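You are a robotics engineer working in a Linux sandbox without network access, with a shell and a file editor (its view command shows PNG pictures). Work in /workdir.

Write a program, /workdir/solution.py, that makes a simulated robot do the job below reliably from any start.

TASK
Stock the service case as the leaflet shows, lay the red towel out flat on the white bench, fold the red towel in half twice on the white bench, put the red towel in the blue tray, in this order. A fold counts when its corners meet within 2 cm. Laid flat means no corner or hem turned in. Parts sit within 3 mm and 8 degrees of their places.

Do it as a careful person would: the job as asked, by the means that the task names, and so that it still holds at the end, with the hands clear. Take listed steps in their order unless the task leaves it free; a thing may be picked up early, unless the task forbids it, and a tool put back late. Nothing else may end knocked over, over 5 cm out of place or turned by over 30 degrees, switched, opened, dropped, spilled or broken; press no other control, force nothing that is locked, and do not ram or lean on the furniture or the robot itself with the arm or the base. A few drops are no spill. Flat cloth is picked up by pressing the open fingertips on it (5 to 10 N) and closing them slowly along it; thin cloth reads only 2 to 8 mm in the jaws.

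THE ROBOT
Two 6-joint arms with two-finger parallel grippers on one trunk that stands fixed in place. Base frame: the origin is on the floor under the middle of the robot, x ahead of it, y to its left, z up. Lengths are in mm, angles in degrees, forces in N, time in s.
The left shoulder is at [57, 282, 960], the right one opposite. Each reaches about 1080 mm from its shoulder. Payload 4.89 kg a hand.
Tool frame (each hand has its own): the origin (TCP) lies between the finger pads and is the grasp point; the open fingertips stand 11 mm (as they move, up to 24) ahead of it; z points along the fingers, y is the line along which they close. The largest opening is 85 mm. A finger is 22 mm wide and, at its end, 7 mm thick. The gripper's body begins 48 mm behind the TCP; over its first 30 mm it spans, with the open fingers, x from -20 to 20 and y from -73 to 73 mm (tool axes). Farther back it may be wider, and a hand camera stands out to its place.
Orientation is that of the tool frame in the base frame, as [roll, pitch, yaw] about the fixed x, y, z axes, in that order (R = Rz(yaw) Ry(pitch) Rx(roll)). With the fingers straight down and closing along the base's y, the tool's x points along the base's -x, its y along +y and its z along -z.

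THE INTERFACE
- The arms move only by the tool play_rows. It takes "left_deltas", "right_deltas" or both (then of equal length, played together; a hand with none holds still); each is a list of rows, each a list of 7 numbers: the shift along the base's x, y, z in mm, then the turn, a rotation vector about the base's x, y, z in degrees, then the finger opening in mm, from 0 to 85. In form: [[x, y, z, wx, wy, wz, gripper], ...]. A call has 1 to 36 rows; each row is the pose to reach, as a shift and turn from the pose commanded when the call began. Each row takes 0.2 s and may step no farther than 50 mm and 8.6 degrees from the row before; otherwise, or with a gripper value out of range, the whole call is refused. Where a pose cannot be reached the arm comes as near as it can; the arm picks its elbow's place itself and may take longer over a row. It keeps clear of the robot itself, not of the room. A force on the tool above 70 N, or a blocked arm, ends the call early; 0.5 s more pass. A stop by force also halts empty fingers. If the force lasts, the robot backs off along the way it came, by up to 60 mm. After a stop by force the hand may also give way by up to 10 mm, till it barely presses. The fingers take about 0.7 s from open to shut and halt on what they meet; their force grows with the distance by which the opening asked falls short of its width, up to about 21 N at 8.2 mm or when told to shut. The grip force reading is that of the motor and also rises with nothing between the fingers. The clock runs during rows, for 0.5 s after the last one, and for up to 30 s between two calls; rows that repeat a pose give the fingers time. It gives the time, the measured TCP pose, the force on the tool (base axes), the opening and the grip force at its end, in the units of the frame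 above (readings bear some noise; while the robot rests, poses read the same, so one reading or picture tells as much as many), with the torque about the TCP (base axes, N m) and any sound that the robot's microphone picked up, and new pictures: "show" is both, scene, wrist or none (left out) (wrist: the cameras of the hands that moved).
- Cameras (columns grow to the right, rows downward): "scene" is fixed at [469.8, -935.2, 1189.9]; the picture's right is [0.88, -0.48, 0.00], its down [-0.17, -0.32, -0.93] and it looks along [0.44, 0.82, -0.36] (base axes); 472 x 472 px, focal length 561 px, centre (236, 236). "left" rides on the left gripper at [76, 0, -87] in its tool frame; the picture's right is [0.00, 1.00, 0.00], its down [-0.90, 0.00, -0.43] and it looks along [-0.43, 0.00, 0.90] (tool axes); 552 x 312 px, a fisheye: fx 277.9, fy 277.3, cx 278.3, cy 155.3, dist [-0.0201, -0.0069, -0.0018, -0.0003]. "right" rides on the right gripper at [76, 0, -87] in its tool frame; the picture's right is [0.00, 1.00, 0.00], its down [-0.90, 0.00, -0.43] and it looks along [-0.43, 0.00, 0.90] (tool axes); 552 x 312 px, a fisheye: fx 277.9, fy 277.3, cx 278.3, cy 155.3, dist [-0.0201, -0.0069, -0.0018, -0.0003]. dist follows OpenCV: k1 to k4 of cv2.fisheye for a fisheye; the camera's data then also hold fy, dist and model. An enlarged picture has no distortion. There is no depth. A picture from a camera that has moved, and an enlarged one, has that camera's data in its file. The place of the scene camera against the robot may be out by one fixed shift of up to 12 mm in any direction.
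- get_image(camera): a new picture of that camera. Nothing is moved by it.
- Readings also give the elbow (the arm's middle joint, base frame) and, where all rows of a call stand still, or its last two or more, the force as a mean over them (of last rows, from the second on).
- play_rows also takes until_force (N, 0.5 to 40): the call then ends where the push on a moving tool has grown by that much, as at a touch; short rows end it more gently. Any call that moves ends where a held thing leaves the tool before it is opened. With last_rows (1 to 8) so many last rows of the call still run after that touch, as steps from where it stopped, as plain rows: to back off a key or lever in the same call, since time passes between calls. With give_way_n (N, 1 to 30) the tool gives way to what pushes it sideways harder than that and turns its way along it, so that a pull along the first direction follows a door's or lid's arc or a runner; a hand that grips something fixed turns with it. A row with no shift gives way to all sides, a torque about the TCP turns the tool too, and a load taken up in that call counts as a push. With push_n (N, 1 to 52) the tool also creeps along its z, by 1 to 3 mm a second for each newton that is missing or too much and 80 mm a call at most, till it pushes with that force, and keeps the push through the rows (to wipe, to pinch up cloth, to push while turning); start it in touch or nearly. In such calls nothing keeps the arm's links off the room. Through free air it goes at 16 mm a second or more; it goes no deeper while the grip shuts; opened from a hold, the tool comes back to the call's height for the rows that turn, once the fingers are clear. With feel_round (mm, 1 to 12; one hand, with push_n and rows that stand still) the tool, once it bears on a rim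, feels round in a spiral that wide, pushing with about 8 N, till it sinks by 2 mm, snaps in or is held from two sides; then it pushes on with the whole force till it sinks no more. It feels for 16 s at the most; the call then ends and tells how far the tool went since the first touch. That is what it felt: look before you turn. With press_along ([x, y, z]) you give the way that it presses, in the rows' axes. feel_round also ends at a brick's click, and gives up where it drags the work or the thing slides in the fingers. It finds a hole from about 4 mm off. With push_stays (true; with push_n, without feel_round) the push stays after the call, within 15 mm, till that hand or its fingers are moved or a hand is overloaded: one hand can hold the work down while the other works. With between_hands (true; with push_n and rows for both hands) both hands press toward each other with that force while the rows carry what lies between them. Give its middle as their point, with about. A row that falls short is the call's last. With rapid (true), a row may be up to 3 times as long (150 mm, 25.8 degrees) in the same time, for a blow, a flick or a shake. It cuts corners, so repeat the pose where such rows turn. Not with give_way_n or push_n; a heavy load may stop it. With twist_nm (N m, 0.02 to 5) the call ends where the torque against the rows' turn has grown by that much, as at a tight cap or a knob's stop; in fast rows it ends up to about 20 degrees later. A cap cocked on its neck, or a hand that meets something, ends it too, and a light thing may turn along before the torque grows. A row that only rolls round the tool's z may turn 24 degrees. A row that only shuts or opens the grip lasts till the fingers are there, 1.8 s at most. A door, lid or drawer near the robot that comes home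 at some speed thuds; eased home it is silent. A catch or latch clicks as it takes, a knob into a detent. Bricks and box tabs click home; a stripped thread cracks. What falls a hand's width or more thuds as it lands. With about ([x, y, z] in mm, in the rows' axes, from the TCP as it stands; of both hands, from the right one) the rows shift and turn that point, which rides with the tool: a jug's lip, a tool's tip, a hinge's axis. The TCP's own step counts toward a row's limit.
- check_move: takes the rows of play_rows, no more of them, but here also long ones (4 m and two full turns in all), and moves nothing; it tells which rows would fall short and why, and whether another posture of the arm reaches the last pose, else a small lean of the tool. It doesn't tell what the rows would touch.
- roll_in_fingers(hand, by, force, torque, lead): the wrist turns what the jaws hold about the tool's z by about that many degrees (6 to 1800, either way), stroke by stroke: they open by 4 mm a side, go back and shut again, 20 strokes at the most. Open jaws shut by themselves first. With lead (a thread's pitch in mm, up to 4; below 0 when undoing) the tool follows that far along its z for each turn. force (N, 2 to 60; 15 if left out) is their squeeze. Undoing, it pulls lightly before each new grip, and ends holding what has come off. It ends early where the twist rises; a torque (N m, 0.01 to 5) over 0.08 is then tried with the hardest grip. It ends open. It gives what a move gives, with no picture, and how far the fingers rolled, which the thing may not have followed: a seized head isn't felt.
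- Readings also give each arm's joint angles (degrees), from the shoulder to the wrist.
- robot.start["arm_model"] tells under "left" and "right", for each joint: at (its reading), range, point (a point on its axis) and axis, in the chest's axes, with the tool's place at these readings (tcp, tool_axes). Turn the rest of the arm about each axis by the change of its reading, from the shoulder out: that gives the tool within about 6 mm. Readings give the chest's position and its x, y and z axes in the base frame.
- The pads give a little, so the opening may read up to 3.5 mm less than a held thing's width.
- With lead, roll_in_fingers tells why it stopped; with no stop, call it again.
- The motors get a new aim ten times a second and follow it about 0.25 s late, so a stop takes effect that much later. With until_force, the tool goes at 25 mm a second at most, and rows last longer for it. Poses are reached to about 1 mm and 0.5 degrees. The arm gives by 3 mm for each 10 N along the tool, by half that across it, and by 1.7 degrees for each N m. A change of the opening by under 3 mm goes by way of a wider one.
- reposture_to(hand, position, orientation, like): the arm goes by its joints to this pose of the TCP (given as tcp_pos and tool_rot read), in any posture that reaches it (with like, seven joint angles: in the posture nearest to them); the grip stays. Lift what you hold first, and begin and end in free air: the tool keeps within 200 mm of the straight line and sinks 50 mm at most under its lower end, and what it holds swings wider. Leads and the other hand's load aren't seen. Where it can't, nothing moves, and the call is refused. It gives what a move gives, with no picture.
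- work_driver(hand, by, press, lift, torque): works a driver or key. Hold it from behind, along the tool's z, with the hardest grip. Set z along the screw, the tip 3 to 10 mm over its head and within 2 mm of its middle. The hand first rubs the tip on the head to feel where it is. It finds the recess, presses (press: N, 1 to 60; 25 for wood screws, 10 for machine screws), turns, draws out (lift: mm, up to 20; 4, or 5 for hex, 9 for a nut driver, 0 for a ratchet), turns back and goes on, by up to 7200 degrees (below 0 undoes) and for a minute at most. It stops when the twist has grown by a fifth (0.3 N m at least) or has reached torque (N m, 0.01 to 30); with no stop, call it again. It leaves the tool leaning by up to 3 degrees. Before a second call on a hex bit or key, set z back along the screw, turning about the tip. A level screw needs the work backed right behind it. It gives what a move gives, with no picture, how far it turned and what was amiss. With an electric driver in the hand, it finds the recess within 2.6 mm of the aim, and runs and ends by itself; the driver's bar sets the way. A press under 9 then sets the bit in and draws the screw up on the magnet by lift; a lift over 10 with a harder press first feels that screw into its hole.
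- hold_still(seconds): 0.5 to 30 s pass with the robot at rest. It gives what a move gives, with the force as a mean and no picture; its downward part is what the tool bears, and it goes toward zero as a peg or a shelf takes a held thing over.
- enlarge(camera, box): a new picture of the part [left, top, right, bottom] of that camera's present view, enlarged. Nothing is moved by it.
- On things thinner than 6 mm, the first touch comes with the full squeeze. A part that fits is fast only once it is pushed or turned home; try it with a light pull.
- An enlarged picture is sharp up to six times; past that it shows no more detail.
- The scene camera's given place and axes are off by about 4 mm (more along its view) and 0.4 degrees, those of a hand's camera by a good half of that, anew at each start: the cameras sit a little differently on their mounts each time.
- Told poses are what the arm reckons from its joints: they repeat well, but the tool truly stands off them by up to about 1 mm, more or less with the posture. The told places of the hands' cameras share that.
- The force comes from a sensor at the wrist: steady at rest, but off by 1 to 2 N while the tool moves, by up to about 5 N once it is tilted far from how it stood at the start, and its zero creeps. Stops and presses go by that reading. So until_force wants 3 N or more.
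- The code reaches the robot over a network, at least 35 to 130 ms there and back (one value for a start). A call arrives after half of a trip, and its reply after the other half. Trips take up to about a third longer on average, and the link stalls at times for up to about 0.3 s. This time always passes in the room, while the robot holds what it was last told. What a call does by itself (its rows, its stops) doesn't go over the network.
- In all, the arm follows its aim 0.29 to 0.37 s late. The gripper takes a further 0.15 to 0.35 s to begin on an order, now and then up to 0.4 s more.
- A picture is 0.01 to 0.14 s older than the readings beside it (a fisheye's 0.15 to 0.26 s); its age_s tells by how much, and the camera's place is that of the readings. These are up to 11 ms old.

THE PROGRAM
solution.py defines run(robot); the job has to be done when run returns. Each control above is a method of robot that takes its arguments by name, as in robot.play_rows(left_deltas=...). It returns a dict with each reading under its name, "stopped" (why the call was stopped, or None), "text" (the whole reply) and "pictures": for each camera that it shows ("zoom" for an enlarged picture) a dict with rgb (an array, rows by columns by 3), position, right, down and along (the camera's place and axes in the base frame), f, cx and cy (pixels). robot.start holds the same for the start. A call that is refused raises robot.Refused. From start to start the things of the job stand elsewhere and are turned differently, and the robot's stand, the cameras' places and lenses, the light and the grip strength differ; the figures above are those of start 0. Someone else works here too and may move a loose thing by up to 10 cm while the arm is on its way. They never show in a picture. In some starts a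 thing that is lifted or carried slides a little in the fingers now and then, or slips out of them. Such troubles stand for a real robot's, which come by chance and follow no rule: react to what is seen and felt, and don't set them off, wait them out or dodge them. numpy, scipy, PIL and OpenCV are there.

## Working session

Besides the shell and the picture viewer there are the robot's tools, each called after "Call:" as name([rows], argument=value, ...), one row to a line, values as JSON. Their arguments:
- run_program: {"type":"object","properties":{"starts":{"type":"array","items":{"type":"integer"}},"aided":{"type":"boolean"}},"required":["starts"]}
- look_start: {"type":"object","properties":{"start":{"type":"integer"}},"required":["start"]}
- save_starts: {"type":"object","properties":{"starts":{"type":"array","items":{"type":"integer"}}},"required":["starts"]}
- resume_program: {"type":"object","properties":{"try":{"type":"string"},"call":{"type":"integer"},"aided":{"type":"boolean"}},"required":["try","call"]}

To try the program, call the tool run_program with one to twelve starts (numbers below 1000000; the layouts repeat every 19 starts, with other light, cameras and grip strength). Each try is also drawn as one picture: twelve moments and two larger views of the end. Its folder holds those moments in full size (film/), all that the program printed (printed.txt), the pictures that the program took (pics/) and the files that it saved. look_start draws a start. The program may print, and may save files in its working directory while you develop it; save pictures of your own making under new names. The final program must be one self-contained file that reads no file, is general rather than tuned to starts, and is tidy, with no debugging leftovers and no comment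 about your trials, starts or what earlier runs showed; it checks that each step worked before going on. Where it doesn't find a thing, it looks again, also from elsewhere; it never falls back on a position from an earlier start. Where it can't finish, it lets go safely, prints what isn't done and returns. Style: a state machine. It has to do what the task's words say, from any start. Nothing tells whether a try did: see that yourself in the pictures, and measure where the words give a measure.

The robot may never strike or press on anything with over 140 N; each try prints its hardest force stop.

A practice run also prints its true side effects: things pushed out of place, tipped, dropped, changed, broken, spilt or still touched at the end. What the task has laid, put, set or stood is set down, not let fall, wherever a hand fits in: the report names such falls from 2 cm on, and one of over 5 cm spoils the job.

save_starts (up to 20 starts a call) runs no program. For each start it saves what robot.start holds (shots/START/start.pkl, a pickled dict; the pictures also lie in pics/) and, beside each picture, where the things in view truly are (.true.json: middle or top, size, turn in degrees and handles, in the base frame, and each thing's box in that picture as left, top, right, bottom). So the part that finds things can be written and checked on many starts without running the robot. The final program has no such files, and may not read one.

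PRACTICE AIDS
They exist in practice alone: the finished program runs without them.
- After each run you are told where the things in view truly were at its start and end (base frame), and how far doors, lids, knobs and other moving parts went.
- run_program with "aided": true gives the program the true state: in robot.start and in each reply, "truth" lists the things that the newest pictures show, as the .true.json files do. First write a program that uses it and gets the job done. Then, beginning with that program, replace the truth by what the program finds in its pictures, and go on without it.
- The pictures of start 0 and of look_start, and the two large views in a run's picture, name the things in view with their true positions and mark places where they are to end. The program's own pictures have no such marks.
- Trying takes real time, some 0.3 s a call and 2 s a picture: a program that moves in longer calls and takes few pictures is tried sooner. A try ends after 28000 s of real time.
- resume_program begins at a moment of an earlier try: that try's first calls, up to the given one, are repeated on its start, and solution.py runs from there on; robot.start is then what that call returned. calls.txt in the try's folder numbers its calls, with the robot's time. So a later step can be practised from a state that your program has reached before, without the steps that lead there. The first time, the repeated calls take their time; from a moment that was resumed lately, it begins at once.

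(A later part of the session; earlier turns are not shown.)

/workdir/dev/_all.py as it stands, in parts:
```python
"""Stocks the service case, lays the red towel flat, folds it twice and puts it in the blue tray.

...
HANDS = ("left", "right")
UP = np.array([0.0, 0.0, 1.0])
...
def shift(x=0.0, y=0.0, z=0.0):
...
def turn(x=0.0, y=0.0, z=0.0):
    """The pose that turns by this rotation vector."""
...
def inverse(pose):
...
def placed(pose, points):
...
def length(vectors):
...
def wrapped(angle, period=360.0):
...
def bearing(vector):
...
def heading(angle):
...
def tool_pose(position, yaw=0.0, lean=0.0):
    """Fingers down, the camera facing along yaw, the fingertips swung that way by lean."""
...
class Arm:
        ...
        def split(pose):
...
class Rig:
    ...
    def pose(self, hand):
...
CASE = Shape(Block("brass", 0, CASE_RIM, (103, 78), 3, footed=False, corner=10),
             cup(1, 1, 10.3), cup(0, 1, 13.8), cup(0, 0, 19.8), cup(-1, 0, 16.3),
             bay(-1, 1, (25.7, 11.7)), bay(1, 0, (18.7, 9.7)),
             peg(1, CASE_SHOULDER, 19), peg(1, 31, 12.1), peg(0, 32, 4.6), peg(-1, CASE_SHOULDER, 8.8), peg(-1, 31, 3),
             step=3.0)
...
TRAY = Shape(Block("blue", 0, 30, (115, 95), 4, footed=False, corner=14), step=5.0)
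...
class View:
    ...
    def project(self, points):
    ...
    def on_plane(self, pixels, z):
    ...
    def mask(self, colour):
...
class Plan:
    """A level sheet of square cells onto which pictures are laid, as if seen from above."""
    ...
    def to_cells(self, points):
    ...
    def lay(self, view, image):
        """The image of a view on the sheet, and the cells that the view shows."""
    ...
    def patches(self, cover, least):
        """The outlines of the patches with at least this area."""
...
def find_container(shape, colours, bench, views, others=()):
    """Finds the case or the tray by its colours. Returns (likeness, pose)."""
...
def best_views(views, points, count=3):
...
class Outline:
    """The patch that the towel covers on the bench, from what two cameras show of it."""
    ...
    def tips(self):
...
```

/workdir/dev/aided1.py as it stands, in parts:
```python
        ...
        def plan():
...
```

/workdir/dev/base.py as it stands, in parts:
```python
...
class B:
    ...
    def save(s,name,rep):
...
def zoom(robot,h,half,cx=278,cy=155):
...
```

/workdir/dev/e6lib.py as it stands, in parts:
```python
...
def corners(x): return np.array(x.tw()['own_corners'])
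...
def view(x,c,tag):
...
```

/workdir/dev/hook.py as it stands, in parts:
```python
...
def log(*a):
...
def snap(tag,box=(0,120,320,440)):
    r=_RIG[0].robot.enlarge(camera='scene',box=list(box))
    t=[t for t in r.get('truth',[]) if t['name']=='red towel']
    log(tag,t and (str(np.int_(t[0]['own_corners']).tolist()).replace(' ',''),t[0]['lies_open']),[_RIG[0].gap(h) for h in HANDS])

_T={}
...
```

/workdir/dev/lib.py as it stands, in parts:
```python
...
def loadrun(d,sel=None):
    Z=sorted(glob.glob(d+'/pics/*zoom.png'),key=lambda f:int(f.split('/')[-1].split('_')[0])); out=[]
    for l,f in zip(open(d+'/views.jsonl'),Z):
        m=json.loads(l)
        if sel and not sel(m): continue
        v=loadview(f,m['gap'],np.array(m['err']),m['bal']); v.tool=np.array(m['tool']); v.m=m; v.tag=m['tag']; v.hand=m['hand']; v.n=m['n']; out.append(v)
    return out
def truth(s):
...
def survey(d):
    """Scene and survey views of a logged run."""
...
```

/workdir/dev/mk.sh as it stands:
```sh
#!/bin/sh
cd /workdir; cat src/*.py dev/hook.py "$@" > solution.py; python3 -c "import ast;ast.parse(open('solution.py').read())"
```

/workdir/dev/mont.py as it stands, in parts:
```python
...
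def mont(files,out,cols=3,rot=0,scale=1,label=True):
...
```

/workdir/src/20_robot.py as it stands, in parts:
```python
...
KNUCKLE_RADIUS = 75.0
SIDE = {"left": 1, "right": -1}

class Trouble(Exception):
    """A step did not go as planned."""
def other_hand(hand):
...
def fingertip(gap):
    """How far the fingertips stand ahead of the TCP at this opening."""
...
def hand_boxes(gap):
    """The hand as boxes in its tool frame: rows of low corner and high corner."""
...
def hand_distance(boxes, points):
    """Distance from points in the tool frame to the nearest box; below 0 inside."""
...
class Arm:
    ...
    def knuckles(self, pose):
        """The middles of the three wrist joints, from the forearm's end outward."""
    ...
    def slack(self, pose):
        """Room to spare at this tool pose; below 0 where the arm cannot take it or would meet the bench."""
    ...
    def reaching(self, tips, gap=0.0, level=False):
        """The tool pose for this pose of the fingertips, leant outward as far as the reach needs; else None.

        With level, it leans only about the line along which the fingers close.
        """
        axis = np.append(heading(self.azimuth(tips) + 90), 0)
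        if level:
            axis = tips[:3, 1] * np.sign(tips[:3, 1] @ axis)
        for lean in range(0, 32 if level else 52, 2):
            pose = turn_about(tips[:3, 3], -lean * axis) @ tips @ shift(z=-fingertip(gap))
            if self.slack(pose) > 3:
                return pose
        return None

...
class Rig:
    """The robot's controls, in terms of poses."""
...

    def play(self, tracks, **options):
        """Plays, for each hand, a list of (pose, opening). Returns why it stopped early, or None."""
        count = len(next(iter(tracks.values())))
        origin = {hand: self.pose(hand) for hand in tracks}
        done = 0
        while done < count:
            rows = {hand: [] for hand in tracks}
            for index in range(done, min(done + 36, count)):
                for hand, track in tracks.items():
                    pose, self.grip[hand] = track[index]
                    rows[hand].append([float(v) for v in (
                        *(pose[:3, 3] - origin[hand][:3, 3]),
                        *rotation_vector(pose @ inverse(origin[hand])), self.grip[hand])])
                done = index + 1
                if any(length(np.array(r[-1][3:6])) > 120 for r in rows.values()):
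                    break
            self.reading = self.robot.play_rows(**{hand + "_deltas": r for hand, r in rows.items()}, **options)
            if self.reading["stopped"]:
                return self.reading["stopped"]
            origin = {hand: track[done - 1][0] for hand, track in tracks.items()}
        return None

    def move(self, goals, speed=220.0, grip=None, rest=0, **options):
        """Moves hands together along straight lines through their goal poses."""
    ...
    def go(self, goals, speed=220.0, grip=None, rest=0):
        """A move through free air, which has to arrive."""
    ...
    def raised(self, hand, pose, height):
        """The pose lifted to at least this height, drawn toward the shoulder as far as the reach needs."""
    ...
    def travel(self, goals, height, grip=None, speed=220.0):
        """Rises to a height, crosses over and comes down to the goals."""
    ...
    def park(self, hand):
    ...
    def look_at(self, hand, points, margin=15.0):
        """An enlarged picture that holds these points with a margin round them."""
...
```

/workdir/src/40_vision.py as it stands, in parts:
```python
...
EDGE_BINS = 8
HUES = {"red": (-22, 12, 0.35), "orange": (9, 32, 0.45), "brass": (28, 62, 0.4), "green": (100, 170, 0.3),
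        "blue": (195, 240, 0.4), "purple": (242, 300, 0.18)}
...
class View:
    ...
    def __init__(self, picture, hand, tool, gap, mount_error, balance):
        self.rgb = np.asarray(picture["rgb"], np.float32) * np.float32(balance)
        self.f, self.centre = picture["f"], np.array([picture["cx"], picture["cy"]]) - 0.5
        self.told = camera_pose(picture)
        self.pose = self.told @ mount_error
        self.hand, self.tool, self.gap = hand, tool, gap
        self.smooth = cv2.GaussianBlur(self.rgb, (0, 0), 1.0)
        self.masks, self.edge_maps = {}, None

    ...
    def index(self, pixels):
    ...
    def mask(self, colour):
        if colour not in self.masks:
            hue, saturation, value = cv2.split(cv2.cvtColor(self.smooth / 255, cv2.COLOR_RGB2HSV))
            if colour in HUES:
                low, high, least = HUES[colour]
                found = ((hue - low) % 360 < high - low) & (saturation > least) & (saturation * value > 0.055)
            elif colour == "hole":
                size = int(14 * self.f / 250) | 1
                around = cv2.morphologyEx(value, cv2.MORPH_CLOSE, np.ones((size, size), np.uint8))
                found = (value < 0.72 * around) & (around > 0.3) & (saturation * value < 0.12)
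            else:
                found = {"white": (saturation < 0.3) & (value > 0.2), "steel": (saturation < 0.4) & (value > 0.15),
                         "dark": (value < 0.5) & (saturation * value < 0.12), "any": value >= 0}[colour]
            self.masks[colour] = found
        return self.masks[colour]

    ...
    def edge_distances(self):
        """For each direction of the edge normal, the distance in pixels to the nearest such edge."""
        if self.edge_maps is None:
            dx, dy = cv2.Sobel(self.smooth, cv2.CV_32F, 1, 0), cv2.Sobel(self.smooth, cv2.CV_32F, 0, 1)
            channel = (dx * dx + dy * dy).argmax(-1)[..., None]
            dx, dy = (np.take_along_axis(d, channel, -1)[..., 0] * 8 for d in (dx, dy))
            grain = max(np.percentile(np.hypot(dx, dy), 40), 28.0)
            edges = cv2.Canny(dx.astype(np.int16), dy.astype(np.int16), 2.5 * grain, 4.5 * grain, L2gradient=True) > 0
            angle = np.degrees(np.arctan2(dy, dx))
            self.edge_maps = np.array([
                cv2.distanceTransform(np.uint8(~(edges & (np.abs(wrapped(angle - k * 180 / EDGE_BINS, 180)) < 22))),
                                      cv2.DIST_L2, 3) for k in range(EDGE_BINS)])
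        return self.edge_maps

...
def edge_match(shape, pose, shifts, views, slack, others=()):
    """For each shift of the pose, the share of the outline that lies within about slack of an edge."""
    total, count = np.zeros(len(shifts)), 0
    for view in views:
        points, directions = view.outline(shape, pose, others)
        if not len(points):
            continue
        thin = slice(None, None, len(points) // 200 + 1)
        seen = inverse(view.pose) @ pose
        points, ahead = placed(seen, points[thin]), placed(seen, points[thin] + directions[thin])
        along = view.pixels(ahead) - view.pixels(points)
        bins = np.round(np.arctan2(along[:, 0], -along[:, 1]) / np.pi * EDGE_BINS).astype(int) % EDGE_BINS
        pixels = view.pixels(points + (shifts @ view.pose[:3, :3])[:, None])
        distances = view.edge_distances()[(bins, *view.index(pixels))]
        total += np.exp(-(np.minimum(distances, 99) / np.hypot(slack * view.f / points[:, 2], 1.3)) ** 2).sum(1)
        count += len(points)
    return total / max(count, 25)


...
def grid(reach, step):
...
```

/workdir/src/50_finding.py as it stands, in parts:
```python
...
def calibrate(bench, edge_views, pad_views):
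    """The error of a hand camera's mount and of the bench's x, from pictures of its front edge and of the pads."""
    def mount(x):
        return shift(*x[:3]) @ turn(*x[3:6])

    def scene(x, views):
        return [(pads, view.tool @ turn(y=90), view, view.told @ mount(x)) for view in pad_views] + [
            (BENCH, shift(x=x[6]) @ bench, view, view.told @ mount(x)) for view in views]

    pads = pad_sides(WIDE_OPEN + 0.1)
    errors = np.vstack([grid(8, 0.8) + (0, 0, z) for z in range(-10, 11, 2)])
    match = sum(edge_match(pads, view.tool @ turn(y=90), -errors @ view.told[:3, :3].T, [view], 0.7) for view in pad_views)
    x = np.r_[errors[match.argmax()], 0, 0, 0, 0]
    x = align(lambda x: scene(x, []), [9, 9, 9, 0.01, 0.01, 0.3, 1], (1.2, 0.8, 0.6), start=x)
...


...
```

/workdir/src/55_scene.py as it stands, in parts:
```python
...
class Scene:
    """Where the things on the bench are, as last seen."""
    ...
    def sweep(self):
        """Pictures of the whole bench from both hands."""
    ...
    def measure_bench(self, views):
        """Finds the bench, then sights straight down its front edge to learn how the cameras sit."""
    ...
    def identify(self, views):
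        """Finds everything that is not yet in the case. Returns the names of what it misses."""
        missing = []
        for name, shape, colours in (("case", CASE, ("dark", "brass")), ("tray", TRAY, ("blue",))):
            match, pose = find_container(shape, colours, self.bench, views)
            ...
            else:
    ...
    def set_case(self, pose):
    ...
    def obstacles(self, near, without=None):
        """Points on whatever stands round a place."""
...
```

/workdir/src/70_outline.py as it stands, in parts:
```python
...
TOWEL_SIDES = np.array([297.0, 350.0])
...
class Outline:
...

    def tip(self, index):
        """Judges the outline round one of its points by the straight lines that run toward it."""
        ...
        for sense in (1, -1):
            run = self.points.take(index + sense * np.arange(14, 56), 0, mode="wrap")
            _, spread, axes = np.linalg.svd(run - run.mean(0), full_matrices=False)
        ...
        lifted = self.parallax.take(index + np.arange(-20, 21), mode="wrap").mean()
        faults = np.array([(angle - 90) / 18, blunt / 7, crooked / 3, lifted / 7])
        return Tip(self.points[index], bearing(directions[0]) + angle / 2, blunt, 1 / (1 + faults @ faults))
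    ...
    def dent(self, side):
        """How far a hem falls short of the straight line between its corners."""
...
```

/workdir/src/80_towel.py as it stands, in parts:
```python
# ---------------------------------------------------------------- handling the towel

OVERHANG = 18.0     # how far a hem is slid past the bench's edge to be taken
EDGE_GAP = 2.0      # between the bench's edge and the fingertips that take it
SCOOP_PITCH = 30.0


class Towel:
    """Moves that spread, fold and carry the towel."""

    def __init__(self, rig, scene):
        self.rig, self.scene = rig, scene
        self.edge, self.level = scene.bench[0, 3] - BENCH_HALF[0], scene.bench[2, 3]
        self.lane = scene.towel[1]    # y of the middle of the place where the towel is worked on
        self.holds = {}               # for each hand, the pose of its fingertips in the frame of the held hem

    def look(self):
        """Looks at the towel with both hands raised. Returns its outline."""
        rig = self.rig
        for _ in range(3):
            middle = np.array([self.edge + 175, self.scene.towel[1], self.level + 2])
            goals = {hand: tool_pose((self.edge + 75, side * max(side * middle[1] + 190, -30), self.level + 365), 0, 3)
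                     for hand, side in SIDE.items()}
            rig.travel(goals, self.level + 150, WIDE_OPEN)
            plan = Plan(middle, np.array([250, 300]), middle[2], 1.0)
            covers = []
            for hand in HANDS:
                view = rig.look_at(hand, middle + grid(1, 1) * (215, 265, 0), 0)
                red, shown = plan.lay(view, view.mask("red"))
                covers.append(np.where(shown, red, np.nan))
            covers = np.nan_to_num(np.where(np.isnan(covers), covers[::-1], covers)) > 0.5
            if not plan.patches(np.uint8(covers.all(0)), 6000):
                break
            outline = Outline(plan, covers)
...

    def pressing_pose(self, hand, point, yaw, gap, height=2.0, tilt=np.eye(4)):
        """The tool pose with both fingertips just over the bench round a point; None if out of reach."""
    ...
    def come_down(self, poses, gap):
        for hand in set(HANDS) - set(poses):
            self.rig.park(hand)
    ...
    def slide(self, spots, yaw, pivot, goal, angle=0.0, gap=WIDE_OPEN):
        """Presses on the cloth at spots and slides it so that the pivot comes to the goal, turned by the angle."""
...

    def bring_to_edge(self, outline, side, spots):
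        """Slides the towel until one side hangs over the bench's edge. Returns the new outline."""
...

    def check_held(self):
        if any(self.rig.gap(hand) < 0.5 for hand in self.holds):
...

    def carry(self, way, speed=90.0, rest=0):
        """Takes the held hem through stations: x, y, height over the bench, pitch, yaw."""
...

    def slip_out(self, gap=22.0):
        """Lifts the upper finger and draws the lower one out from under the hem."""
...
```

```bash
cd /workdir && python3 - <<'E'
p='src/40_vision.py'; s=open(p).read()
s=s.replace('''        self.rgb = np.asarray(picture["rgb"], np.float32) * np.float32(balance)
''','''        self.rgb = cv2.GaussianBlur(np.asarray(picture["rgb"], np.float32) * np.float32(balance), (0, 0), 1.0)
''').replace('''        self.smooth = cv2.GaussianBlur(self.rgb, (0, 0), 1.0)
''','').replace('self.smooth','self.rgb')
s=s.replace('''                found = (value < 0.72 * around) & (around > 0.3) & (saturation * value < 0.12)
''','''                found = (value < 0.72 * around) & (around > 0.42 * bright) & (saturation * value < 0.12)
''').replace('''            if colour in HUES:
                low''','''            bright = min(np.percentile(value[::4, ::4], 85), 0.75)
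            if colour in HUES:
                low''').replace('(saturation * value > 0.055)','(saturation * value > 0.025 + 0.04 * bright)')
s=s.replace('''                found = {"white": (saturation < 0.3) & (value > 0.2), "steel": (saturation < 0.4) & (value > 0.15),
                         "dark": (value < 0.5) & (saturation * value < 0.12), "any": value >= 0}[colour]''','''                found = {"white": (saturation < 0.3) & (value > 0.3 * bright),
                         "steel": (saturation < 0.4) & (value > 0.22 * bright),
                         "dark": (value < 0.5) & (saturation * value < 0.12),
                         "black": (value < 0.62 * bright) & (saturation * value < 0.12), "any": value >= 0}[colour]''')
s=s.replace('''"""For each direction of the edge normal, the distance in pixels to the nearest such edge."""''','''"""For each direction of the edge normal, the distance in quarter pixels to the nearest such edge."""''')
s=s.replace('''            self.edge_maps = np.array([
                cv2.distanceTransform(np.uint8(~(edges & (np.abs(wrapped(angle - k * 180 / EDGE_BINS, 180)) < 22))),
                                      cv2.DIST_L2, 3) for k in range(EDGE_BINS)])''','''            facing = (edges & (np.abs(wrapped(angle - k * 180 / EDGE_BINS, 180)) < 22) for k in range(EDGE_BINS))
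            self.edge_maps = np.array([cv2.convertScaleAbs(cv2.distanceTransform(np.uint8(~found), cv2.DIST_L2, 3), alpha=4)
                                       for found in facing])''')
s=s.replace('''        distances = view.edge_distances()[(bins, *view.index(pixels))]
        total += np.exp(-(np.minimum(distances, 99) / np.hypot''','''        distances = view.edge_distances()[(bins, *view.index(pixels))] / 4
        total += np.exp(-(distances / np.hypot''')
open(p,'w').write(s)
p='src/50_finding.py'; s=open(p).read()
s=s.replace('''    errors = np.vstack([grid(8, 0.8) + (0, 0, z) for z in range(-10, 11, 2)])
    match = sum(edge_match(pads, view.tool @ turn(y=90), -errors @ view.told[:3, :3].T, [view], 0.7) for view in pad_views)
    x = np.r_[errors[match.argmax()], 0, 0, 0, 0]''','''    layers = [grid(8, 0.8) + (0, 0, z) for z in range(-10, 11, 2)]
    match = [sum(edge_match(pads, view.tool @ turn(y=90), -errors @ view.told[:3, :3].T, [view], 0.7) for view in pad_views)
             for errors in layers]
    x = np.r_[np.vstack(layers)[np.argmax(match)], 0, 0, 0, 0]''')
open(p,'w').write(s)
p='src/55_scene.py'; s=open(p).read()
s=s.replace('("dark", "brass")','("black", "brass")')
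open(p,'w').write(s)
E
cat > dev/t8.py <<'E'
from lib import *
import lib,resource,time
L=[]; lib.log=lambda *a: L.append(a)
for d in sys.argv[1:]:
    L.clear(); sc,S=survey(d); t=time.time(); m=sc.identify(S); T=truth(int(d.split('start')[1]))
    e=max(length(p.pose[:2,3]-T[p.name]['centre'][:2]) for p in sc.parts if p.pose is not None and p.name in T)
    print(d,m,np.array([a[1+(a[0]=='found')] for a in L]),round(e,1),resource.getrusage(0).ru_maxrss//1024,int(time.time()-t),flush=True); del S
E
(python3 dev/t8.py 031_start46 027_start24 031_start44 031_start38 031_start39 027_start37 > /tmp/a & python3 dev/t8.py 031_start41 031_start42 031_start45 031_start47 027_start21 027_start30 >/tmp/b; wait; cat /tmp/a /tmp/b)
```

```text
031_start46 [] [0.82 0.64 0.58 0.65 0.29 0.51 0.53 0.52 0.57 0.3  0.67 0.67] 1.7 330 21
027_start24 [] [0.79 0.77 0.52 0.52 0.49 0.53 0.49 0.61 0.64 0.28 0.62 0.57] 2.5 331 24
031_start44 [] [0.84 0.73 0.57 0.55 0.37 0.63 0.51 0.67 0.62 0.32 0.62 0.72] 1.7 332 21
031_start38 [] [0.79 0.72 0.46 0.71 0.35 0.65 0.36 0.61 0.51 0.39 0.65 0.57] 2.8 333 26
031_start39 [] [0.87 0.7  0.52 0.63 0.5  0.57 0.47 0.72 0.67 0.28 0.69 0.73] 1.7 334 21
027_start37 [] [0.85 0.67 0.58 0.6  0.46 0.54 0.59 0.64 0.73 0.33 0.67 0.78] 1.1 334 22
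031_start41 ['idler spring'] [0.86 0.7  0.61 0.61 0.43 0.64 0.5  0.68 0.65 0.21 0.67 0.79] 1.9 330 21
031_start42 [] [0.84 0.68 0.62 0.68 0.49 0.57 0.38 0.64 0.7  0.27 0.7  0.65] 1.8 332 22
031_start45 [] [0.83 0.71 0.49 0.52 0.48 0.73 0.59 0.56 0.74 0.31 0.64 0.53] 1.3 333 20
031_start47 [] [0.81 0.76 0.55 0.67 0.53 0.59 0.49 0.73 0.58 0.32 0.65 0.63] 1.8 334 22
027_start21 [] [0.82 0.64 0.51 0.48 0.42 0.45 0.42 0.44 0.69 0.28 0.56 0.59] 2.2 334 18
027_start30 [] [0.89 0.69 0.65 0.64 0.56 0.7  0.43 0.65 0.75 0.33 0.74 0.66] 2.6 334 19
```

```bash
cd /workdir && cat > dev/slides.py <<'E'
import sys,re,glob,numpy as np
for f in sorted(glob.glob('runs/'+sys.argv[1]+'*/log.txt')):
    out=[];H=[];M=[];T=[]
    for l in open(f):
        w=l.split()
        if len(w)<3: continue
        if w[2]=='grasp': H=[];M=[];T=[]
        if w[2]=='hold' and 'H[' in l: H.append(np.array(l.split('H[')[1].strip(']\n').split(),float)); M.append(float(w[3])); T.append(float(l.split('/')[1].split()[0]))
        if w[2]=='seated' and H: out.append('%.1f/%.2f/%d'%(np.linalg.norm(np.array(H)-H[0],axis=1).max(),min(M)/M[0],max(T)))
    print(f[5:-8],*out)
E
python3 dev/slides.py 031; grep -il "slip\|slid" runs/*/printed.txt runs/*/calls.txt | head
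```

```text
031_start38 0.8/0.98/1 1.1/0.92/1 0.7/0.99/0 0.7/0.86/1 1.0/0.92/1 1.3/0.97/1 0.7/1.00/1 0.9/0.95/0 0.7/0.98/1
031_start39
031_start41 0.7/0.86/1 0.8/0.85/1 1.3/0.93/0 1.0/1.00/0 1.6/0.97/0 0.6/0.92/0 1.4/0.95/0 0.7/0.94/0 0.7/0.99/0
031_start42 1.0/0.90/1 0.4/1.00/1 0.6/0.93/1 1.2/1.00/0 1.0/0.99/0 0.4/0.94/1 0.8/0.90/0 1.0/0.97/1 0.8/1.00/0
031_start44 1.4/0.97/0 0.8/0.87/0 0.7/0.89/1 0.6/0.94/1 1.3/1.00/0 0.6/0.87/1 1.2/0.92/0 1.1/0.96/0 0.8/0.92/1
031_start45 0.7/0.81/0 0.5/1.00/0 1.0/0.82/1 0.9/0.87/1 1.1/0.97/1 0.6/1.00/0 0.9/0.97/0 0.5/1.00/0 0.9/1.00/1
031_start46
031_start47 0.9/1.00/0 1.1/1.00/0 1.3/0.88/1 1.1/0.86/1 0.5/0.89/0 0.6/0.69/1 1.4/0.89/1 0.9/0.89/1 1.1/1.00/1
runs/019_start1/printed.txt
runs/020_start1/printed.txt
runs/021_start1/printed.txt
runs/022_start1/printed.txt
```

```bash
cd /workdir && cat > dev/t3.py <<'E'
from lib import *
ims=[]
for d in sorted(glob.glob('runs/031_*')+glob.glob('runs/027_*')):
    s=int(d.split('start')[1]); T=truth(s); S=loadrun(d,lambda m:m['n']<24 and m['hand']=='left')
    t=T['red towel']; c=np.array(t['centre'])
    v=best_views(S,c+grid(120,40),1)[0]
    P=Plan(c,np.array([130,170]),742,1.0); im,sh=P.lay(v,v.rgb); im=np.uint8(255*np.clip(im/255,0,1)**.7).copy()
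    for k,q in enumerate(t['own_corners']):
        u=P.to_cells(v.on_plane(v.project(np.array(q)),742)).astype(int); cv2.circle(im,tuple(u),2,(0,255,255),-1); cv2.putText(im,'%d z%d'%(k,q[2]-740),tuple(u+(-20,16)),0,.45,(0,0,0))
    cv2.putText(im,str(s%19),(5,15),0,.5,(0,0,255)); ims.append(im)
mont(ims,'v/m.png',6)
E
python3 dev/t3.py
```

```text
(no output)
```

View /workdir/v/m.png

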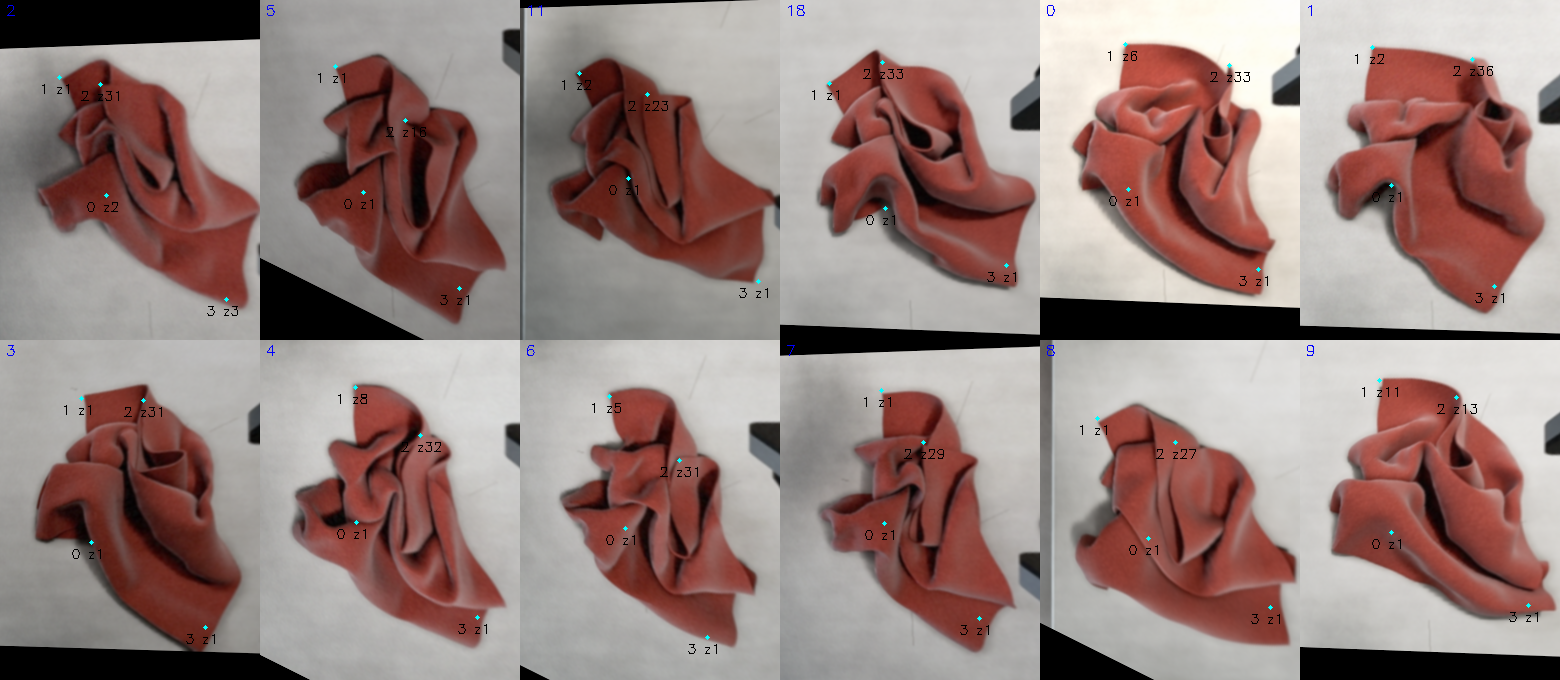

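```bash
cd /workdir && cat > dev/t10.py <<'E'
from lib import *
for d in sorted(glob.glob('runs/031_*')+glob.glob('runs/027_*')):
    s=int(d.split('start')[1]); T=truth(s); S=loadrun(d,lambda m:m['n'] in(0,1,20,21))
    t=T['red towel']; c=np.array(t['centre']); plan=Plan(c,np.array([180,220]),742,1.0); covers=[]
    for pair in (S[:2],S[2:]):
        L=[plan.lay(v,v.mask('red')) for v in pair]; sh=L[0][1]|L[1][1]; covers.append(np.where(sh,np.where(L[0][1],L[0][0],L[1][0]),np.nan))
    covers=np.nan_to_num(np.where(np.isnan(covers),covers[::-1],covers))>.5
    o=Outline(plan,covers); A=np.array(t['own_corners'][1][:2])
    print(s%19,int(o.area/1000),[(int(length(p.point-A)),round(float(p.quality),2),int(wrapped(p.inward))) for p in sorted(o.tips(),key=lambda p:length(p.point-A))])
E
python3 dev/t10.py
```

```text
2 25 [(2, 0.18, 41), (42, 0.17, 78), (56, 0.03, -5), (117, 0.31, 10), (126, 0.14, 137), (133, 0.01, -74), (149, 0.07, -90), (238, 0.33, 169), (252, 0.01, -156), (276, 0.11, -127)]
5 27 [(2, 0.18, 48), (44, 0.22, 93), (55, 0.05, -4), (127, 0.05, 2), (140, 0.01, -39), (154, 0.3, 148), (244, 0.3, -178), (272, 0.66, -103)]
11 24 [(2, 0.21, 44), (63, 0.03, 13), (112, 0.25, -6), (113, 0.09, 145), (157, 0.04, -124), (212, 0.19, 150), (270, 0.39, -126)]
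18 25 [(1, 0.22, 27), (40, 0.22, 76), (55, 0.03, -18), (110, 0.22, 16), (135, 0.01, -82), (148, 0.23, -64), (228, 0.28, 149), (273, 0.55, -125)]
0 28 [(2, 0.44, 55), (62, 0.05, 1), (109, 0.1, 36), (134, 0.07, 155), (144, 0.01, -38), (157, 0.11, 169), (247, 0.07, 175), (280, 0.65, -121)]
1 31 [(3, 0.65, 55), (72, 0.06, -6), (138, 0.19, 17), (146, 0.05, -100), (168, 0.08, 141), (170, 0.11, -79), (185, 0.02, -168), (194, 0.12, -18), (241, 0.15, -166), (287, 0.48, -103)]
3 28 [(4, 0.47, 45), (58, 0.1, 106), (58, 0.05, -10), (94, 0.09, 23), (94, 0.0, 40), (138, 0.06, -103), (142, 0.04, -59), (241, 0.24, 178), (278, 0.37, -105)]
4 25 [(2, 0.16, 55), (63, 0.02, 15), (110, 0.05, 160), (123, 0.15, 30), (154, 0.17, -33), (246, 0.15, 170), (281, 0.59, -111)]
6 24 [(2, 0.15, 38), (59, 0.21, 119), (60, 0.02, 36), (118, 0.36, 20), (127, 0.07, 163), (143, 0.04, -46), (226, 0.1, 172), (268, 0.23, -115)]
7 23 [(3, 0.36, 53), (55, 0.2, 121), (64, 0.06, 6), (104, 0.14, 93), (113, 0.04, 165), (137, 0.06, 11), (159, 0.11, -43), (212, 0.19, -177), (267, 0.47, -102)]
8 25 [(3, 0.24, 42), (41, 0.19, 78), (57, 0.03, -7), (120, 0.21, -2), (157, 0.09, -75), (231, 0.09, 163), (276, 0.35, -129)]
9 30 [(5, 0.29, 54), (71, 0.04, 14), (126, 0.08, 6), (167, 0.19, -40), (171, 0.05, 172), (249, 0.05, 167), (282, 0.29, -137)]
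```

```bash
cd /workdir && python3 - <<'E'
p='src/70_outline.py'; s=open(p).read()
s=s.replace('def tip(self, index):','def tip(self, index, span=(8, 38)):').replace('np.arange(14, 56)','np.arange(*span)').replace('blunt / 7, crooked / 3','blunt / 5, crooked / 2')
s+='''    def flaw(self, sides, bluntest):
        """What keeps the outline from being a rectangle with these sides; None if nothing does."""
        opposite = self.sides.reshape(2, 2)
        sides = np.sort(sides)[np.argsort(opposite.mean(0))]
        diagonals = length(self.corners[:2] - self.corners[2:])
        log("outline", self.area / 1000, self.sides, np.array([self.tip(i, (22, 70)).blunt for i in self.corner_indices]), np.array([self.dent(side) for side in range(4)]), np.ptp(diagonals), self.corners.ravel())
        if np.abs(opposite - sides).max() > 24 or np.ptp(diagonals) > 30:
            return "it has not the size and shape that it should have"
        if max(self.tip(index, (22, 70)).blunt for index in self.corner_indices) > bluntest:
            return "a corner is turned in"
        if max(self.dent(side) for side in range(4)) > 16:
            return "a hem is turned in"
        return None


'''
s=s.replace('''.max()


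    def flaw''','''.max()

    def flaw''')
open(p,'w').write(s)

p='src/20_robot.py'; s=open(p).read()
s=s.replace('''    def play(self, tracks''','''    def arms_apart(self, poses):
        """Whether the wrists and hands keep clear of each other at these two tool poses."""
        left, right = (np.vstack([self.arm[hand].knuckles(poses[hand]), placed(poses[hand], HAND_SPINE)]) for hand in HANDS)
        return length(left[:, None] - right).min() > 135

    def play(self, tracks''').replace('''SIDE = {''','''HAND_SPINE = ((0, 0, -70), (35, 0, -100), (0, 0, -170))
SIDE = {''')
open(p,'w').write(s)

p='src/55_scene.py'; s=open(p).read()
s=s.rstrip('\n')+'''

    def room(self, pose, gap):
        """How far a hand at this tool pose stays from everything but the bench and the towel."""
        points = np.vstack([self.obstacles(near) for near in placed(pose, [(0, 0, 0), (65, 0, -100)])])
        return hand_distance(hand_boxes(gap), placed(inverse(pose), points)).min(initial=99.0)


'''
open(p,'w').write(s)

p='src/80_towel.py'; s=open(p).read()
a=s.index('class Towel'); b=s.index('    def pressing_pose'); c=s.index('    def bring_to_edge'); d=s.index('    def check_held'); e=s.index('    def slip_out')
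head='''# ---------------------------------------------------------------- handling the towel

class TowelHands:
    """Moves that spreading and folding have in common."""

    def __init__(self, rig, scene):
        self.rig, self.scene = rig, scene
        self.edge, self.level = scene.edge, scene.bench[2, 3]
        self.holds = {}    # for each hand that holds the towel, the pose of its fingertips in the frame of the held hem

    def look(self):
        """Looks at the towel with the free hands raised. Returns its outline."""
        rig, hands = self.rig, [hand for hand in HANDS if hand not in self.holds]
        for _ in range(3):
            middle = np.array([self.edge + 185, self.scene.towel[1], self.level + 2])
            rig.travel({hand: tool_pose((self.edge + 35, SIDE[hand] * max(SIDE[hand] * middle[1] + 190, -30),
                                         self.level + 400), 0, 5) for hand in hands}, self.level + 150, 8.0)
            plan = Plan(middle, np.array([250, 300]), middle[2], 1.0)
            covers = []
            for hand in hands:
                view = rig.look_at(hand, middle + grid(1, 1) * (215, 265, 0), 0)
                red, shown = plan.lay(view, view.mask("red"))
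                covers.append(np.where(shown, red, np.nan))
            covers = np.nan_to_num(np.where(np.isnan(covers), covers[::-1], covers)) > 0.5
            if not plan.patches(np.uint8(covers.all(0)), 6000):
                break
            outline = Outline(plan, covers)
            self.scene.towel = outline.middle
            if np.abs(outline.points[:, 1] - middle[1]).max() < 270:
                return outline
        raise Trouble("the towel is not where it was")

'''
common=s[b:c].replace('''        for hand in set(HANDS) - set(poses):''','''        for hand in set(HANDS) - set(poses) - set(self.holds):''')+s[d:e]
open('src/80_towel.py','w').write(head+common+'\n')
open('src/84_folding.py','w').write('''# ---------------------------------------------------------------- folding the towel

'''+s[s.index('OVERHANG ='):a]+'''class Folder(TowelHands):
    """Moves that fold the towel and put it away. They take it by a hem that hangs over the bench's edge."""

'''+s[c:d]+s[e:])
E
cat > src/82_spreading.py <<'E'
# ---------------------------------------------------------------- spreading the towel

PINCH_GAP, PINCH_INSET = 48.0, 32.0    # the opening for a pinch, and how far in from the corner its middle is
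PINCH_FROM_HEM = 23.0
STRETCH_HEIGHT = 340.0


class Spreader(TowelHands):
    """Moves that lay the towel out flat. They take it by pinching up two corners."""

    def pinch_pose(self, hand, tip):
        """The tool pose for pinching a tip, the outer finger a little lower; None if there is none."""
        pose = self.pressing_pose(hand, tip.point + PINCH_INSET * heading(tip.inward), tip.inward + 90 * SIDE[hand],
                                  PINCH_GAP, tilt=turn(*(-1.5 * heading(tip.inward + 90))))
        return pose if pose is not None and self.scene.room(pose, PINCH_GAP) > 3 else None

    def choose_tips(self, outline):
        """For each hand one of two tips that are likely to be corners."""
        def merit(pair):
            apart = length(pair[0].point - pair[1].point)
            across_open_towel = apart > 390 and outline.area > 0.7 * TOWEL_SIDES.prod()
            return pair[0].quality + pair[1].quality + min(apart / longest, 1) * 5 - across_open_towel

        tips = [tip for tip in outline.tips() if any(self.pinch_pose(hand, tip) is not None for hand in HANDS)]
        pairs = list(itertools.combinations(sorted(tips, key=lambda tip: -tip.point[1]), 2))
        if not pairs:
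            raise Trouble("the towel shows no corners to take")
        longest = max(length(a.point - b.point) for a, b in pairs) if outline.area < 0.6 * TOWEL_SIDES.prod() else 270
        log("tips", [(np.int_(t.point), int(t.inward), round(float(t.quality), 2)) for t in tips], [np.int_(t.point) for t in max(pairs, key=merit)])
        return dict(zip(HANDS, max(pairs, key=merit)))

    def draw_near(self, hand, tip):
        """Slides a tip to where this hand can take it, with whichever hand reaches it."""
        spot = tip.point + 26 * heading(tip.inward)
        goal = np.array([self.edge + 110, SIDE[hand] * max(SIDE[hand] * spot[1] + 40, -130)])
        angle = np.clip(wrapped(-70 * SIDE[hand] - tip.inward), -45, 45)
        helper = hand if self.pinch_pose(hand, tip) is not None else other_hand(hand)
        self.slide({helper: spot}, wrapped(tip.inward + 90, 180), spot, goal, angle, gap=10)
        self.scene.towel = self.scene.towel + (goal - spot) / 2

    def pinch(self, tips):
        """Presses on the tips and closes the outer fingers toward the inner ones."""
        rig = self.rig
        self.come_down({hand: self.pinch_pose(hand, tip) for hand, tip in tips.items()}, PINCH_GAP)
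        gaps = [PINCH_GAP] * 3 + [*np.linspace(PINCH_GAP, 0, 12), 0, 0]
        self.holds.update(dict.fromkeys(tips))
        rig.play({hand: [(shift(*(heading(tip.inward) * (PINCH_GAP - gap) / 2)) @ rig.pose(hand), gap) for gap in gaps]
                  for hand, tip in tips.items()}, push_n=6)
        rig.go({hand: shift(z=8) @ rig.pose(hand) for hand in tips}, speed=40)
        snap("pinched")
        self.check_held()

    def hold_apart(self, span, splay):
        """Sets how far apart the hands hold the towel and how far they are turned toward its trailing part."""
        self.holds = {hand: tool_pose((0, side * span / 2, 0), -side * splay) for hand, side in SIDE.items()}

    def span(self):
        return length(np.subtract(*(placed(self.rig.pose(hand), fingertip(0) * UP) for hand in HANDS)))

    def stretch(self):
        """Lifts the towel and draws it taut between the hands. Returns a span that leaves it just slack."""
        rig, span, station = self.rig, self.span(), (self.edge + 110, self.scene.lane, STRETCH_HEIGHT, 0, 0)
        rig.go({hand: rig.raised(hand, rig.pose(hand), self.level + 170) for hand in HANDS}, speed=120)
        self.hold_apart(max(span - 20, 170), 30)
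        self.carry([station], speed=120, rest=2)
        self.hold_apart(length(TOWEL_SIDES), 30)
        rig.move(self.tool_poses([station]), speed=20, until_force=3.5)
        log("span", span, self.span()); snap("stretched")
        self.check_held()
        return self.span() - 13

    def lay_doubled(self, span):
        """Lays the towel down as it hangs from its diagonal, its free corners pointing away."""
        self.hold_apart(span, 0)
        self.carry([(self.edge + 260, self.scene.lane, 230, 0, 0)], speed=100, rest=2)
        self.carry([(self.edge + x, self.scene.lane, z, 0, 0) for x, z in ((60, 15), (50, 4))], speed=80)

    def lay_open(self, span):
        """Draws the hanging towel up over the bench's edge, which smooths it, and lays the held hem down."""
        depth = TOWEL_SIDES[int(span + 2 * PINCH_FROM_HEM < TOWEL_SIDES.mean())]
        end, lane = self.edge + 18 + depth - PINCH_FROM_HEM, self.scene.lane
        for splay in (45, 30, 15):
            self.hold_apart(span, splay)
            if all(self.scene.room(poses[0], PINCH_GAP) > 12 for poses in self.tool_poses([(end, lane, 0, 0, 0)]).values()):
                break
        self.carry([(self.edge - 40, lane, STRETCH_HEIGHT, 0, 0)], speed=100, rest=2)
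        self.carry([(self.edge - 30, lane, depth - 130, 0, 0)], speed=100, rest=2)
        self.carry([(self.edge + 150, lane, 0.34 * depth, 0, 0), (end - 20, lane, 22, 0, 0), (end, lane, 10, 0, 0)], speed=80)
        self.scene.towel = np.array([end - depth / 2, lane])

    def unpinch(self, hands):
        """Sets pinched corners down and spreads them out again with the outer fingers."""
        rig, tracks = self.rig, {}
        gaps = [0] * 4 + [*np.linspace(0, PINCH_GAP, 9), PINCH_GAP, PINCH_GAP]
        for hand in hands:
            point, yaw = placed(rig.pose(hand), fingertip(0) * UP)[:2], bearing(-self.holds.pop(hand)[:3, 0])
            pose = self.pressing_pose(hand, point, yaw, 0.0)
            tracks[hand] = [(shift(*(heading(yaw + 90 * SIDE[hand]) * gap / 2)) @ pose, gap) for gap in gaps]
        rig.go({hand: track[0][0] for hand, track in tracks.items()}, speed=40)
        snap("down")
        rig.play(tracks, push_n=2)
        rig.go({hand: shift(z=40) @ rig.pose(hand) for hand in hands}, speed=60)


E
python3 - <<'E'
p='/workdir/src/80_towel.py'; s=open(p).read()
a=s.index('    def carry')
s=s[:a]+'''    def tool_poses(self, way):
        """Each hand's tool poses for stations of the held hem: x, y, height over the bench, pitch, yaw."""
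        goals = {hand: [self.rig.arm[hand].reaching(shift(x, y, self.level + z) @ turn(z=yaw) @ turn(y=pitch) @ hold)
                        for x, y, z, pitch, yaw in way] for hand, hold in self.holds.items()}
        if any(pose is None for poses in goals.values() for pose in poses):
            raise Trouble("the towel cannot be taken that far")
        return goals

    def carry(self, way, speed=90.0, rest=0):
        self.rig.go(self.tool_poses(way), speed, rest=rest)
        self.check_held()


'''
open(p,'w').write(s)
p='/workdir/src/20_robot.py'; s=open(p).read()
s=s.replace("range(0, 32 if level else 52, 2)","range(0, 38 if level else 52, 2)")
open(p,'w').write(s)
E
cat > dev/f1.py <<'E'
def quick_scene(robot):
    rig=Rig(robot); scene=Scene(rig)
    for h in HANDS: rig.park(h)
    views=scene.sweep(); scene.measure_bench(views)
    scene.set_case(find_container(CASE,("black","brass"),scene.bench,views)[1]); scene.tray=find_container(TRAY,("blue",),scene.bench,views)[1]
    for p in scene.parts: p.seated=True; p.pose=scene.case@shift(*p.seat)
    scene.towel=np.array(_T['red towel']['centre'][:2]); scene.lane=max(placed(scene.case,CASE.points)[:,1].max()+235,30)
    return rig,scene
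def run(robot):
    rig,scene=quick_scene(robot); sp=Spreader(rig,scene)
    for k in range(4):
        o=sp.look(); f=o.flaw(TOWEL_SIDES,7); snap('look'); print(f,_T['red towel']['lies_open'])
        if not f: break
        tips=sp.choose_tips(o); poses={h:sp.pinch_pose(h,t) for h,t in tips.items()}
        far=[h for h in HANDS if poses[h] is None]
        if far: sp.draw_near(far[0],tips[far[0]]); continue
        sp.pinch(tips); span=sp.stretch()
        if span>335:
            sp.lay_doubled(span); sp.unpinch(['left']); scene.towel=np.array([760,scene.lane]); o=sp.look(); snap('tri')
            held=rig.pose('right')[:2,3]
            tips=[t for t in o.tips() if 200<length(t.point-held)<350]; log([(np.int_(t.point),round(float(t.quality),2),int(length(t.point-held))) for t in tips])
            sp.pinch({'left':min([t for t in tips if t.quality>.3] or tips,key=lambda t:length(t.point-held))}); span=sp.stretch()
        sp.lay_open(span); sp.unpinch(HANDS)
E
dev/mk.sh dev/resume.py dev/f1.py
```

```text
(no output)
```

Call:
resume_program(try="031_start44", call=265, aided=true)

```text
start 44: the program crashed; ended at 566 s after 108 calls; force stops 0; side effects: shop towel is still touched; picture: runs/032_start44/film.png
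truly, at the start (base frame, mm): service case middle [967.0, -349.0, 756.0], turned 90.0 degrees; belt carton middle [715.0, -457.0, 775.0], turned -79.0 degrees; rod oil bottle middle [829.0, -471.0, 778.0], turned -118.0 degrees; swab tube middle [885.0, -149.0, 781.0], turned -75.0 degrees; spare feed motor middle [662.0, -487.0, 769.0], turned -104.0 degrees; grease pot middle [818.0, -370.0, 758.0], turned -28.0 degrees; fuse carton middle [904.0, -62.0, 760.0], turned 157.0 degrees; flanged idler middle [730.0, -62.0, 749.0], turned -160.0 degrees; idler spring middle [704.0, -318.0, 761.0], turned -51.0 degrees; small tape roll middle [648.0, -237.0, 749.0], turned -89.0 degrees; red towel middle [757.0, 378.0, 760.0], its own corners [[733.0, 397.0, 741.0], [716.0, 263.0, 745.0], [772.0, 313.0, 771.0], [815.0, 507.0, 741.0]], 25% lying open; white bench top [945.0, 50.0, 740.0], turned -90.0 degrees; blue tray top [1097.0, 399.0, 744.0], turned -119.0 degrees; spring stand middle [655.0, -375.0, 749.0], turned 0.0 degrees
truly, at the end (base frame, mm): service case middle [967.0, -349.0, 756.0], turned 90.0 degrees; belt carton middle [920.0, -413.0, 780.0], turned -90.0 degrees; rod oil bottle middle [920.0, -349.0, 783.0], turned -69.0 degrees; swab tube middle [920.0, -286.0, 786.0], turned -81.0 degrees; spare feed motor middle [967.0, -414.0, 774.0], turned -94.0 degrees; grease pot middle [967.0, -349.0, 763.0], turned -90.0 degrees; fuse carton middle [967.0, -285.0, 765.0], turned 91.0 degrees; flanged idler middle [1015.0, -413.0, 766.0], turned 168.0 degrees; idler spring middle [1014.0, -349.0, 766.0], turned -42.0 degrees; small tape roll middle [1014.0, -285.0, 766.0], turned -84.0 degrees; red towel middle [722.0, 155.0, 898.0], its own corners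 [[626.0, 252.0, 878.0], [681.0, 203.0, 744.0], [750.0, 30.0, 803.0], [717.0, 153.0, 1075.0]], 17% lying open; white bench top [945.0, 50.0, 740.0], turned -90.0 degrees; blue tray top [1097.0, 399.0, 744.0], turned -119.0 degrees
it has not the size and shape that it should have 0.25
it has not the size and shape that it should have 0.43
it has not the size and shape that it should have 0.96
Traceback (most recent call last):
  File "solution.py", line 1769, in run
    sp.pinch(tips); span=sp.stretch()
                         ~~~~~~~~~~^^
  File "solution.py", line 1482, in stretch
    self.check_held()
    ~~~~~~~~~~~~~~~^^
  File "solution.py", line 1399, in check_held
    raise Trouble("the towel is not in the fingers")
<run_path>.Trouble: the towel is not in the fingers
```

```bash
cd /workdir; cut -c1-260 runs/032_start44/log.txt | tail -n +3; cat > dev/zs.py <<'E'
"""montage of zoom pictures of a run by order: run first last scale cols"""
import sys,glob,json,numpy as np,cv2
from PIL import Image
d=glob.glob('runs/'+sys.argv[1]+'*')[0]
Z=sorted(glob.glob(d+'/pics/*zoom.png'),key=lambda f:int(f.split('/')[-1].split('_')[0]))
idx=eval('np.r_[%s]'%sys.argv[2]); sc=float(sys.argv[3]) if len(sys.argv)>3 else .55; c=int(sys.argv[4]) if len(sys.argv)>4 else 5
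ims=[]; n=int(552*sc)
for i in idx:
    if not -len(Z)<=i<len(Z): continue
    im=np.array(Image.open(Z[i]).convert('RGB')); k=n/max(im.shape); im=cv2.resize(np.uint8(255*(im/255)**.8),None,fx=k,fy=k,interpolation=cv2.INTER_AREA)[:n,:n]
    im=np.ascontiguousarray(np.pad(im,((0,n-im.shape[0]),(0,n-im.shape[1]),(0,0)))); cv2.putText(im,str(i%len(Z)),(3,14),0,.5,(255,255,0),1); ims.append(im)
c=min(c,len(ims)); ims+=[0*ims[0]]*(-len(ims)%c)
Image.fromarray(np.vstack([np.hstack(ims[i:i+c]) for i in range(0,len(ims),c)])).save('v/m.png')
E
python3 dev/zs.py 032 -21:-1
```

```text
445.0 v38 outline 23.11 [136.9 209.7  72.7 193.5] [ 0.3 94.7  0.5  7.2] [24.5  5.7  0.   5.7] 57.65 [672.2 374.2 749.  260.8 854.4 442.1 815.9 503.8]
445.0 v38 look ('[[733,397,741],[716,263,745],[772,313,771],[815,507,741]]', 0.25) [8.4, 8.9]
445.0 v38 tips [(array([823, 337]), 156, 0.09), (array([854, 441]), 171, 0.14), (array([842, 494]), 226, 0.23), (array([766, 474]), -48, 0.04), (array([696, 406]), -45, 0.07), (array([672, 374]), 7, 0.19), (array([700, 321]), 20, 0.12), (array([719, 266]), 37,
469.6 v40 outline 41.63 [220.1 302.6 124.3 196.8] [ 5.7 23.   3.4  8.7] [31.7  0.   0.  12.8] 167.16 [656.  319.8 704.  104.9 855.9 366.7 784.7 468.6]
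469.6 v40 look ('[[706,362,741],[700,102,745],[788,197,751],[784,472,743]]', 0.43) [8.4, 8.9]
469.6 v40 tips [(array([703, 104]), 72, 0.45), (array([834, 224]), 144, 0.23), (array([784, 468]), -97, 0.62), (array([743, 438]), -41, 0.06), (array([686, 356]), -32, 0.0), (array([656, 321]), 8, 0.19)] [array([784, 468]), array([703, 104])]
480.5 v40 pinched ('[[705,362,741],[717,148,741],[790,197,753],[774,427,741]]', 0.38) [4.1, 2.7]
491.1 v40 span 261.29 386.04
491.1 v40 stretched ('[[656,79,927],[713,-169,1069],[750,-8,881],[710,235,1068]]', 0.38) [4.3, 3.2]
499.9 v40 down ('[[791,90,741],[649,-167,741],[870,-6,741],[644,231,741]]', 0.57) [4.1, 3.2]
507.9 v41 tri ('[[781,89,741],[649,-167,741],[863,-4,741],[624,245,741]]', 0.59) [8.4, 2.7]
507.9 v41 [(array([859,  -5]), 0.72, 258)]
519.4 v41 pinched ('[[781,89,741],[649,-167,741],[804,1,741],[624,245,741]]', 0.56) [2.7, 2.7]
526.7 v41 span 219.8 235.18
526.7 v41 stretched ('[[662,-93,767],[713,-93,1069],[709,151,1072],[710,182,779]]', 0.16) [2.4, 2.7]
539.4 v41 down ('[[619,-94,742],[953,-87,741],[948,145,741],[637,199,741]]', 0.94) [1.9, 2.7]
548.3 v43 outline 100.59 [329.3 278.8 325.8 287.4] [ 1.3 17.5  7.7  0.4] [0.3 0.  2.7 1.2] 2.94 [ 621.9  -91.4  951.1 -101.8  963.8  176.7  638.5  195.6]
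548.3 v43 look ('[[619,-94,742],[960,-90,741],[950,156,741],[636,199,741]]', 0.96) [8.9, 7.6]
548.3 v43 tips [(array([981, -73]), 165, 0.18), (array([962, 177]), 236, 0.22), (array([638, 195]), -52, 0.63), (array([621, -90]), 41, 0.86)] [array([638, 195]), array([621, -90])]
558.5 v43 pinched ('[[659,-71,741],[960,-90,741],[950,156,741],[664,161,742]]', 0.9) [3.5, 1.9]
565.6 v43 span 204.61 221.67
565.6 v43 stretched ('[[615,259,885],[680,204,744],[756,37,801],[717,153,1075]]', 0.18) [3.5, 0.0]
```

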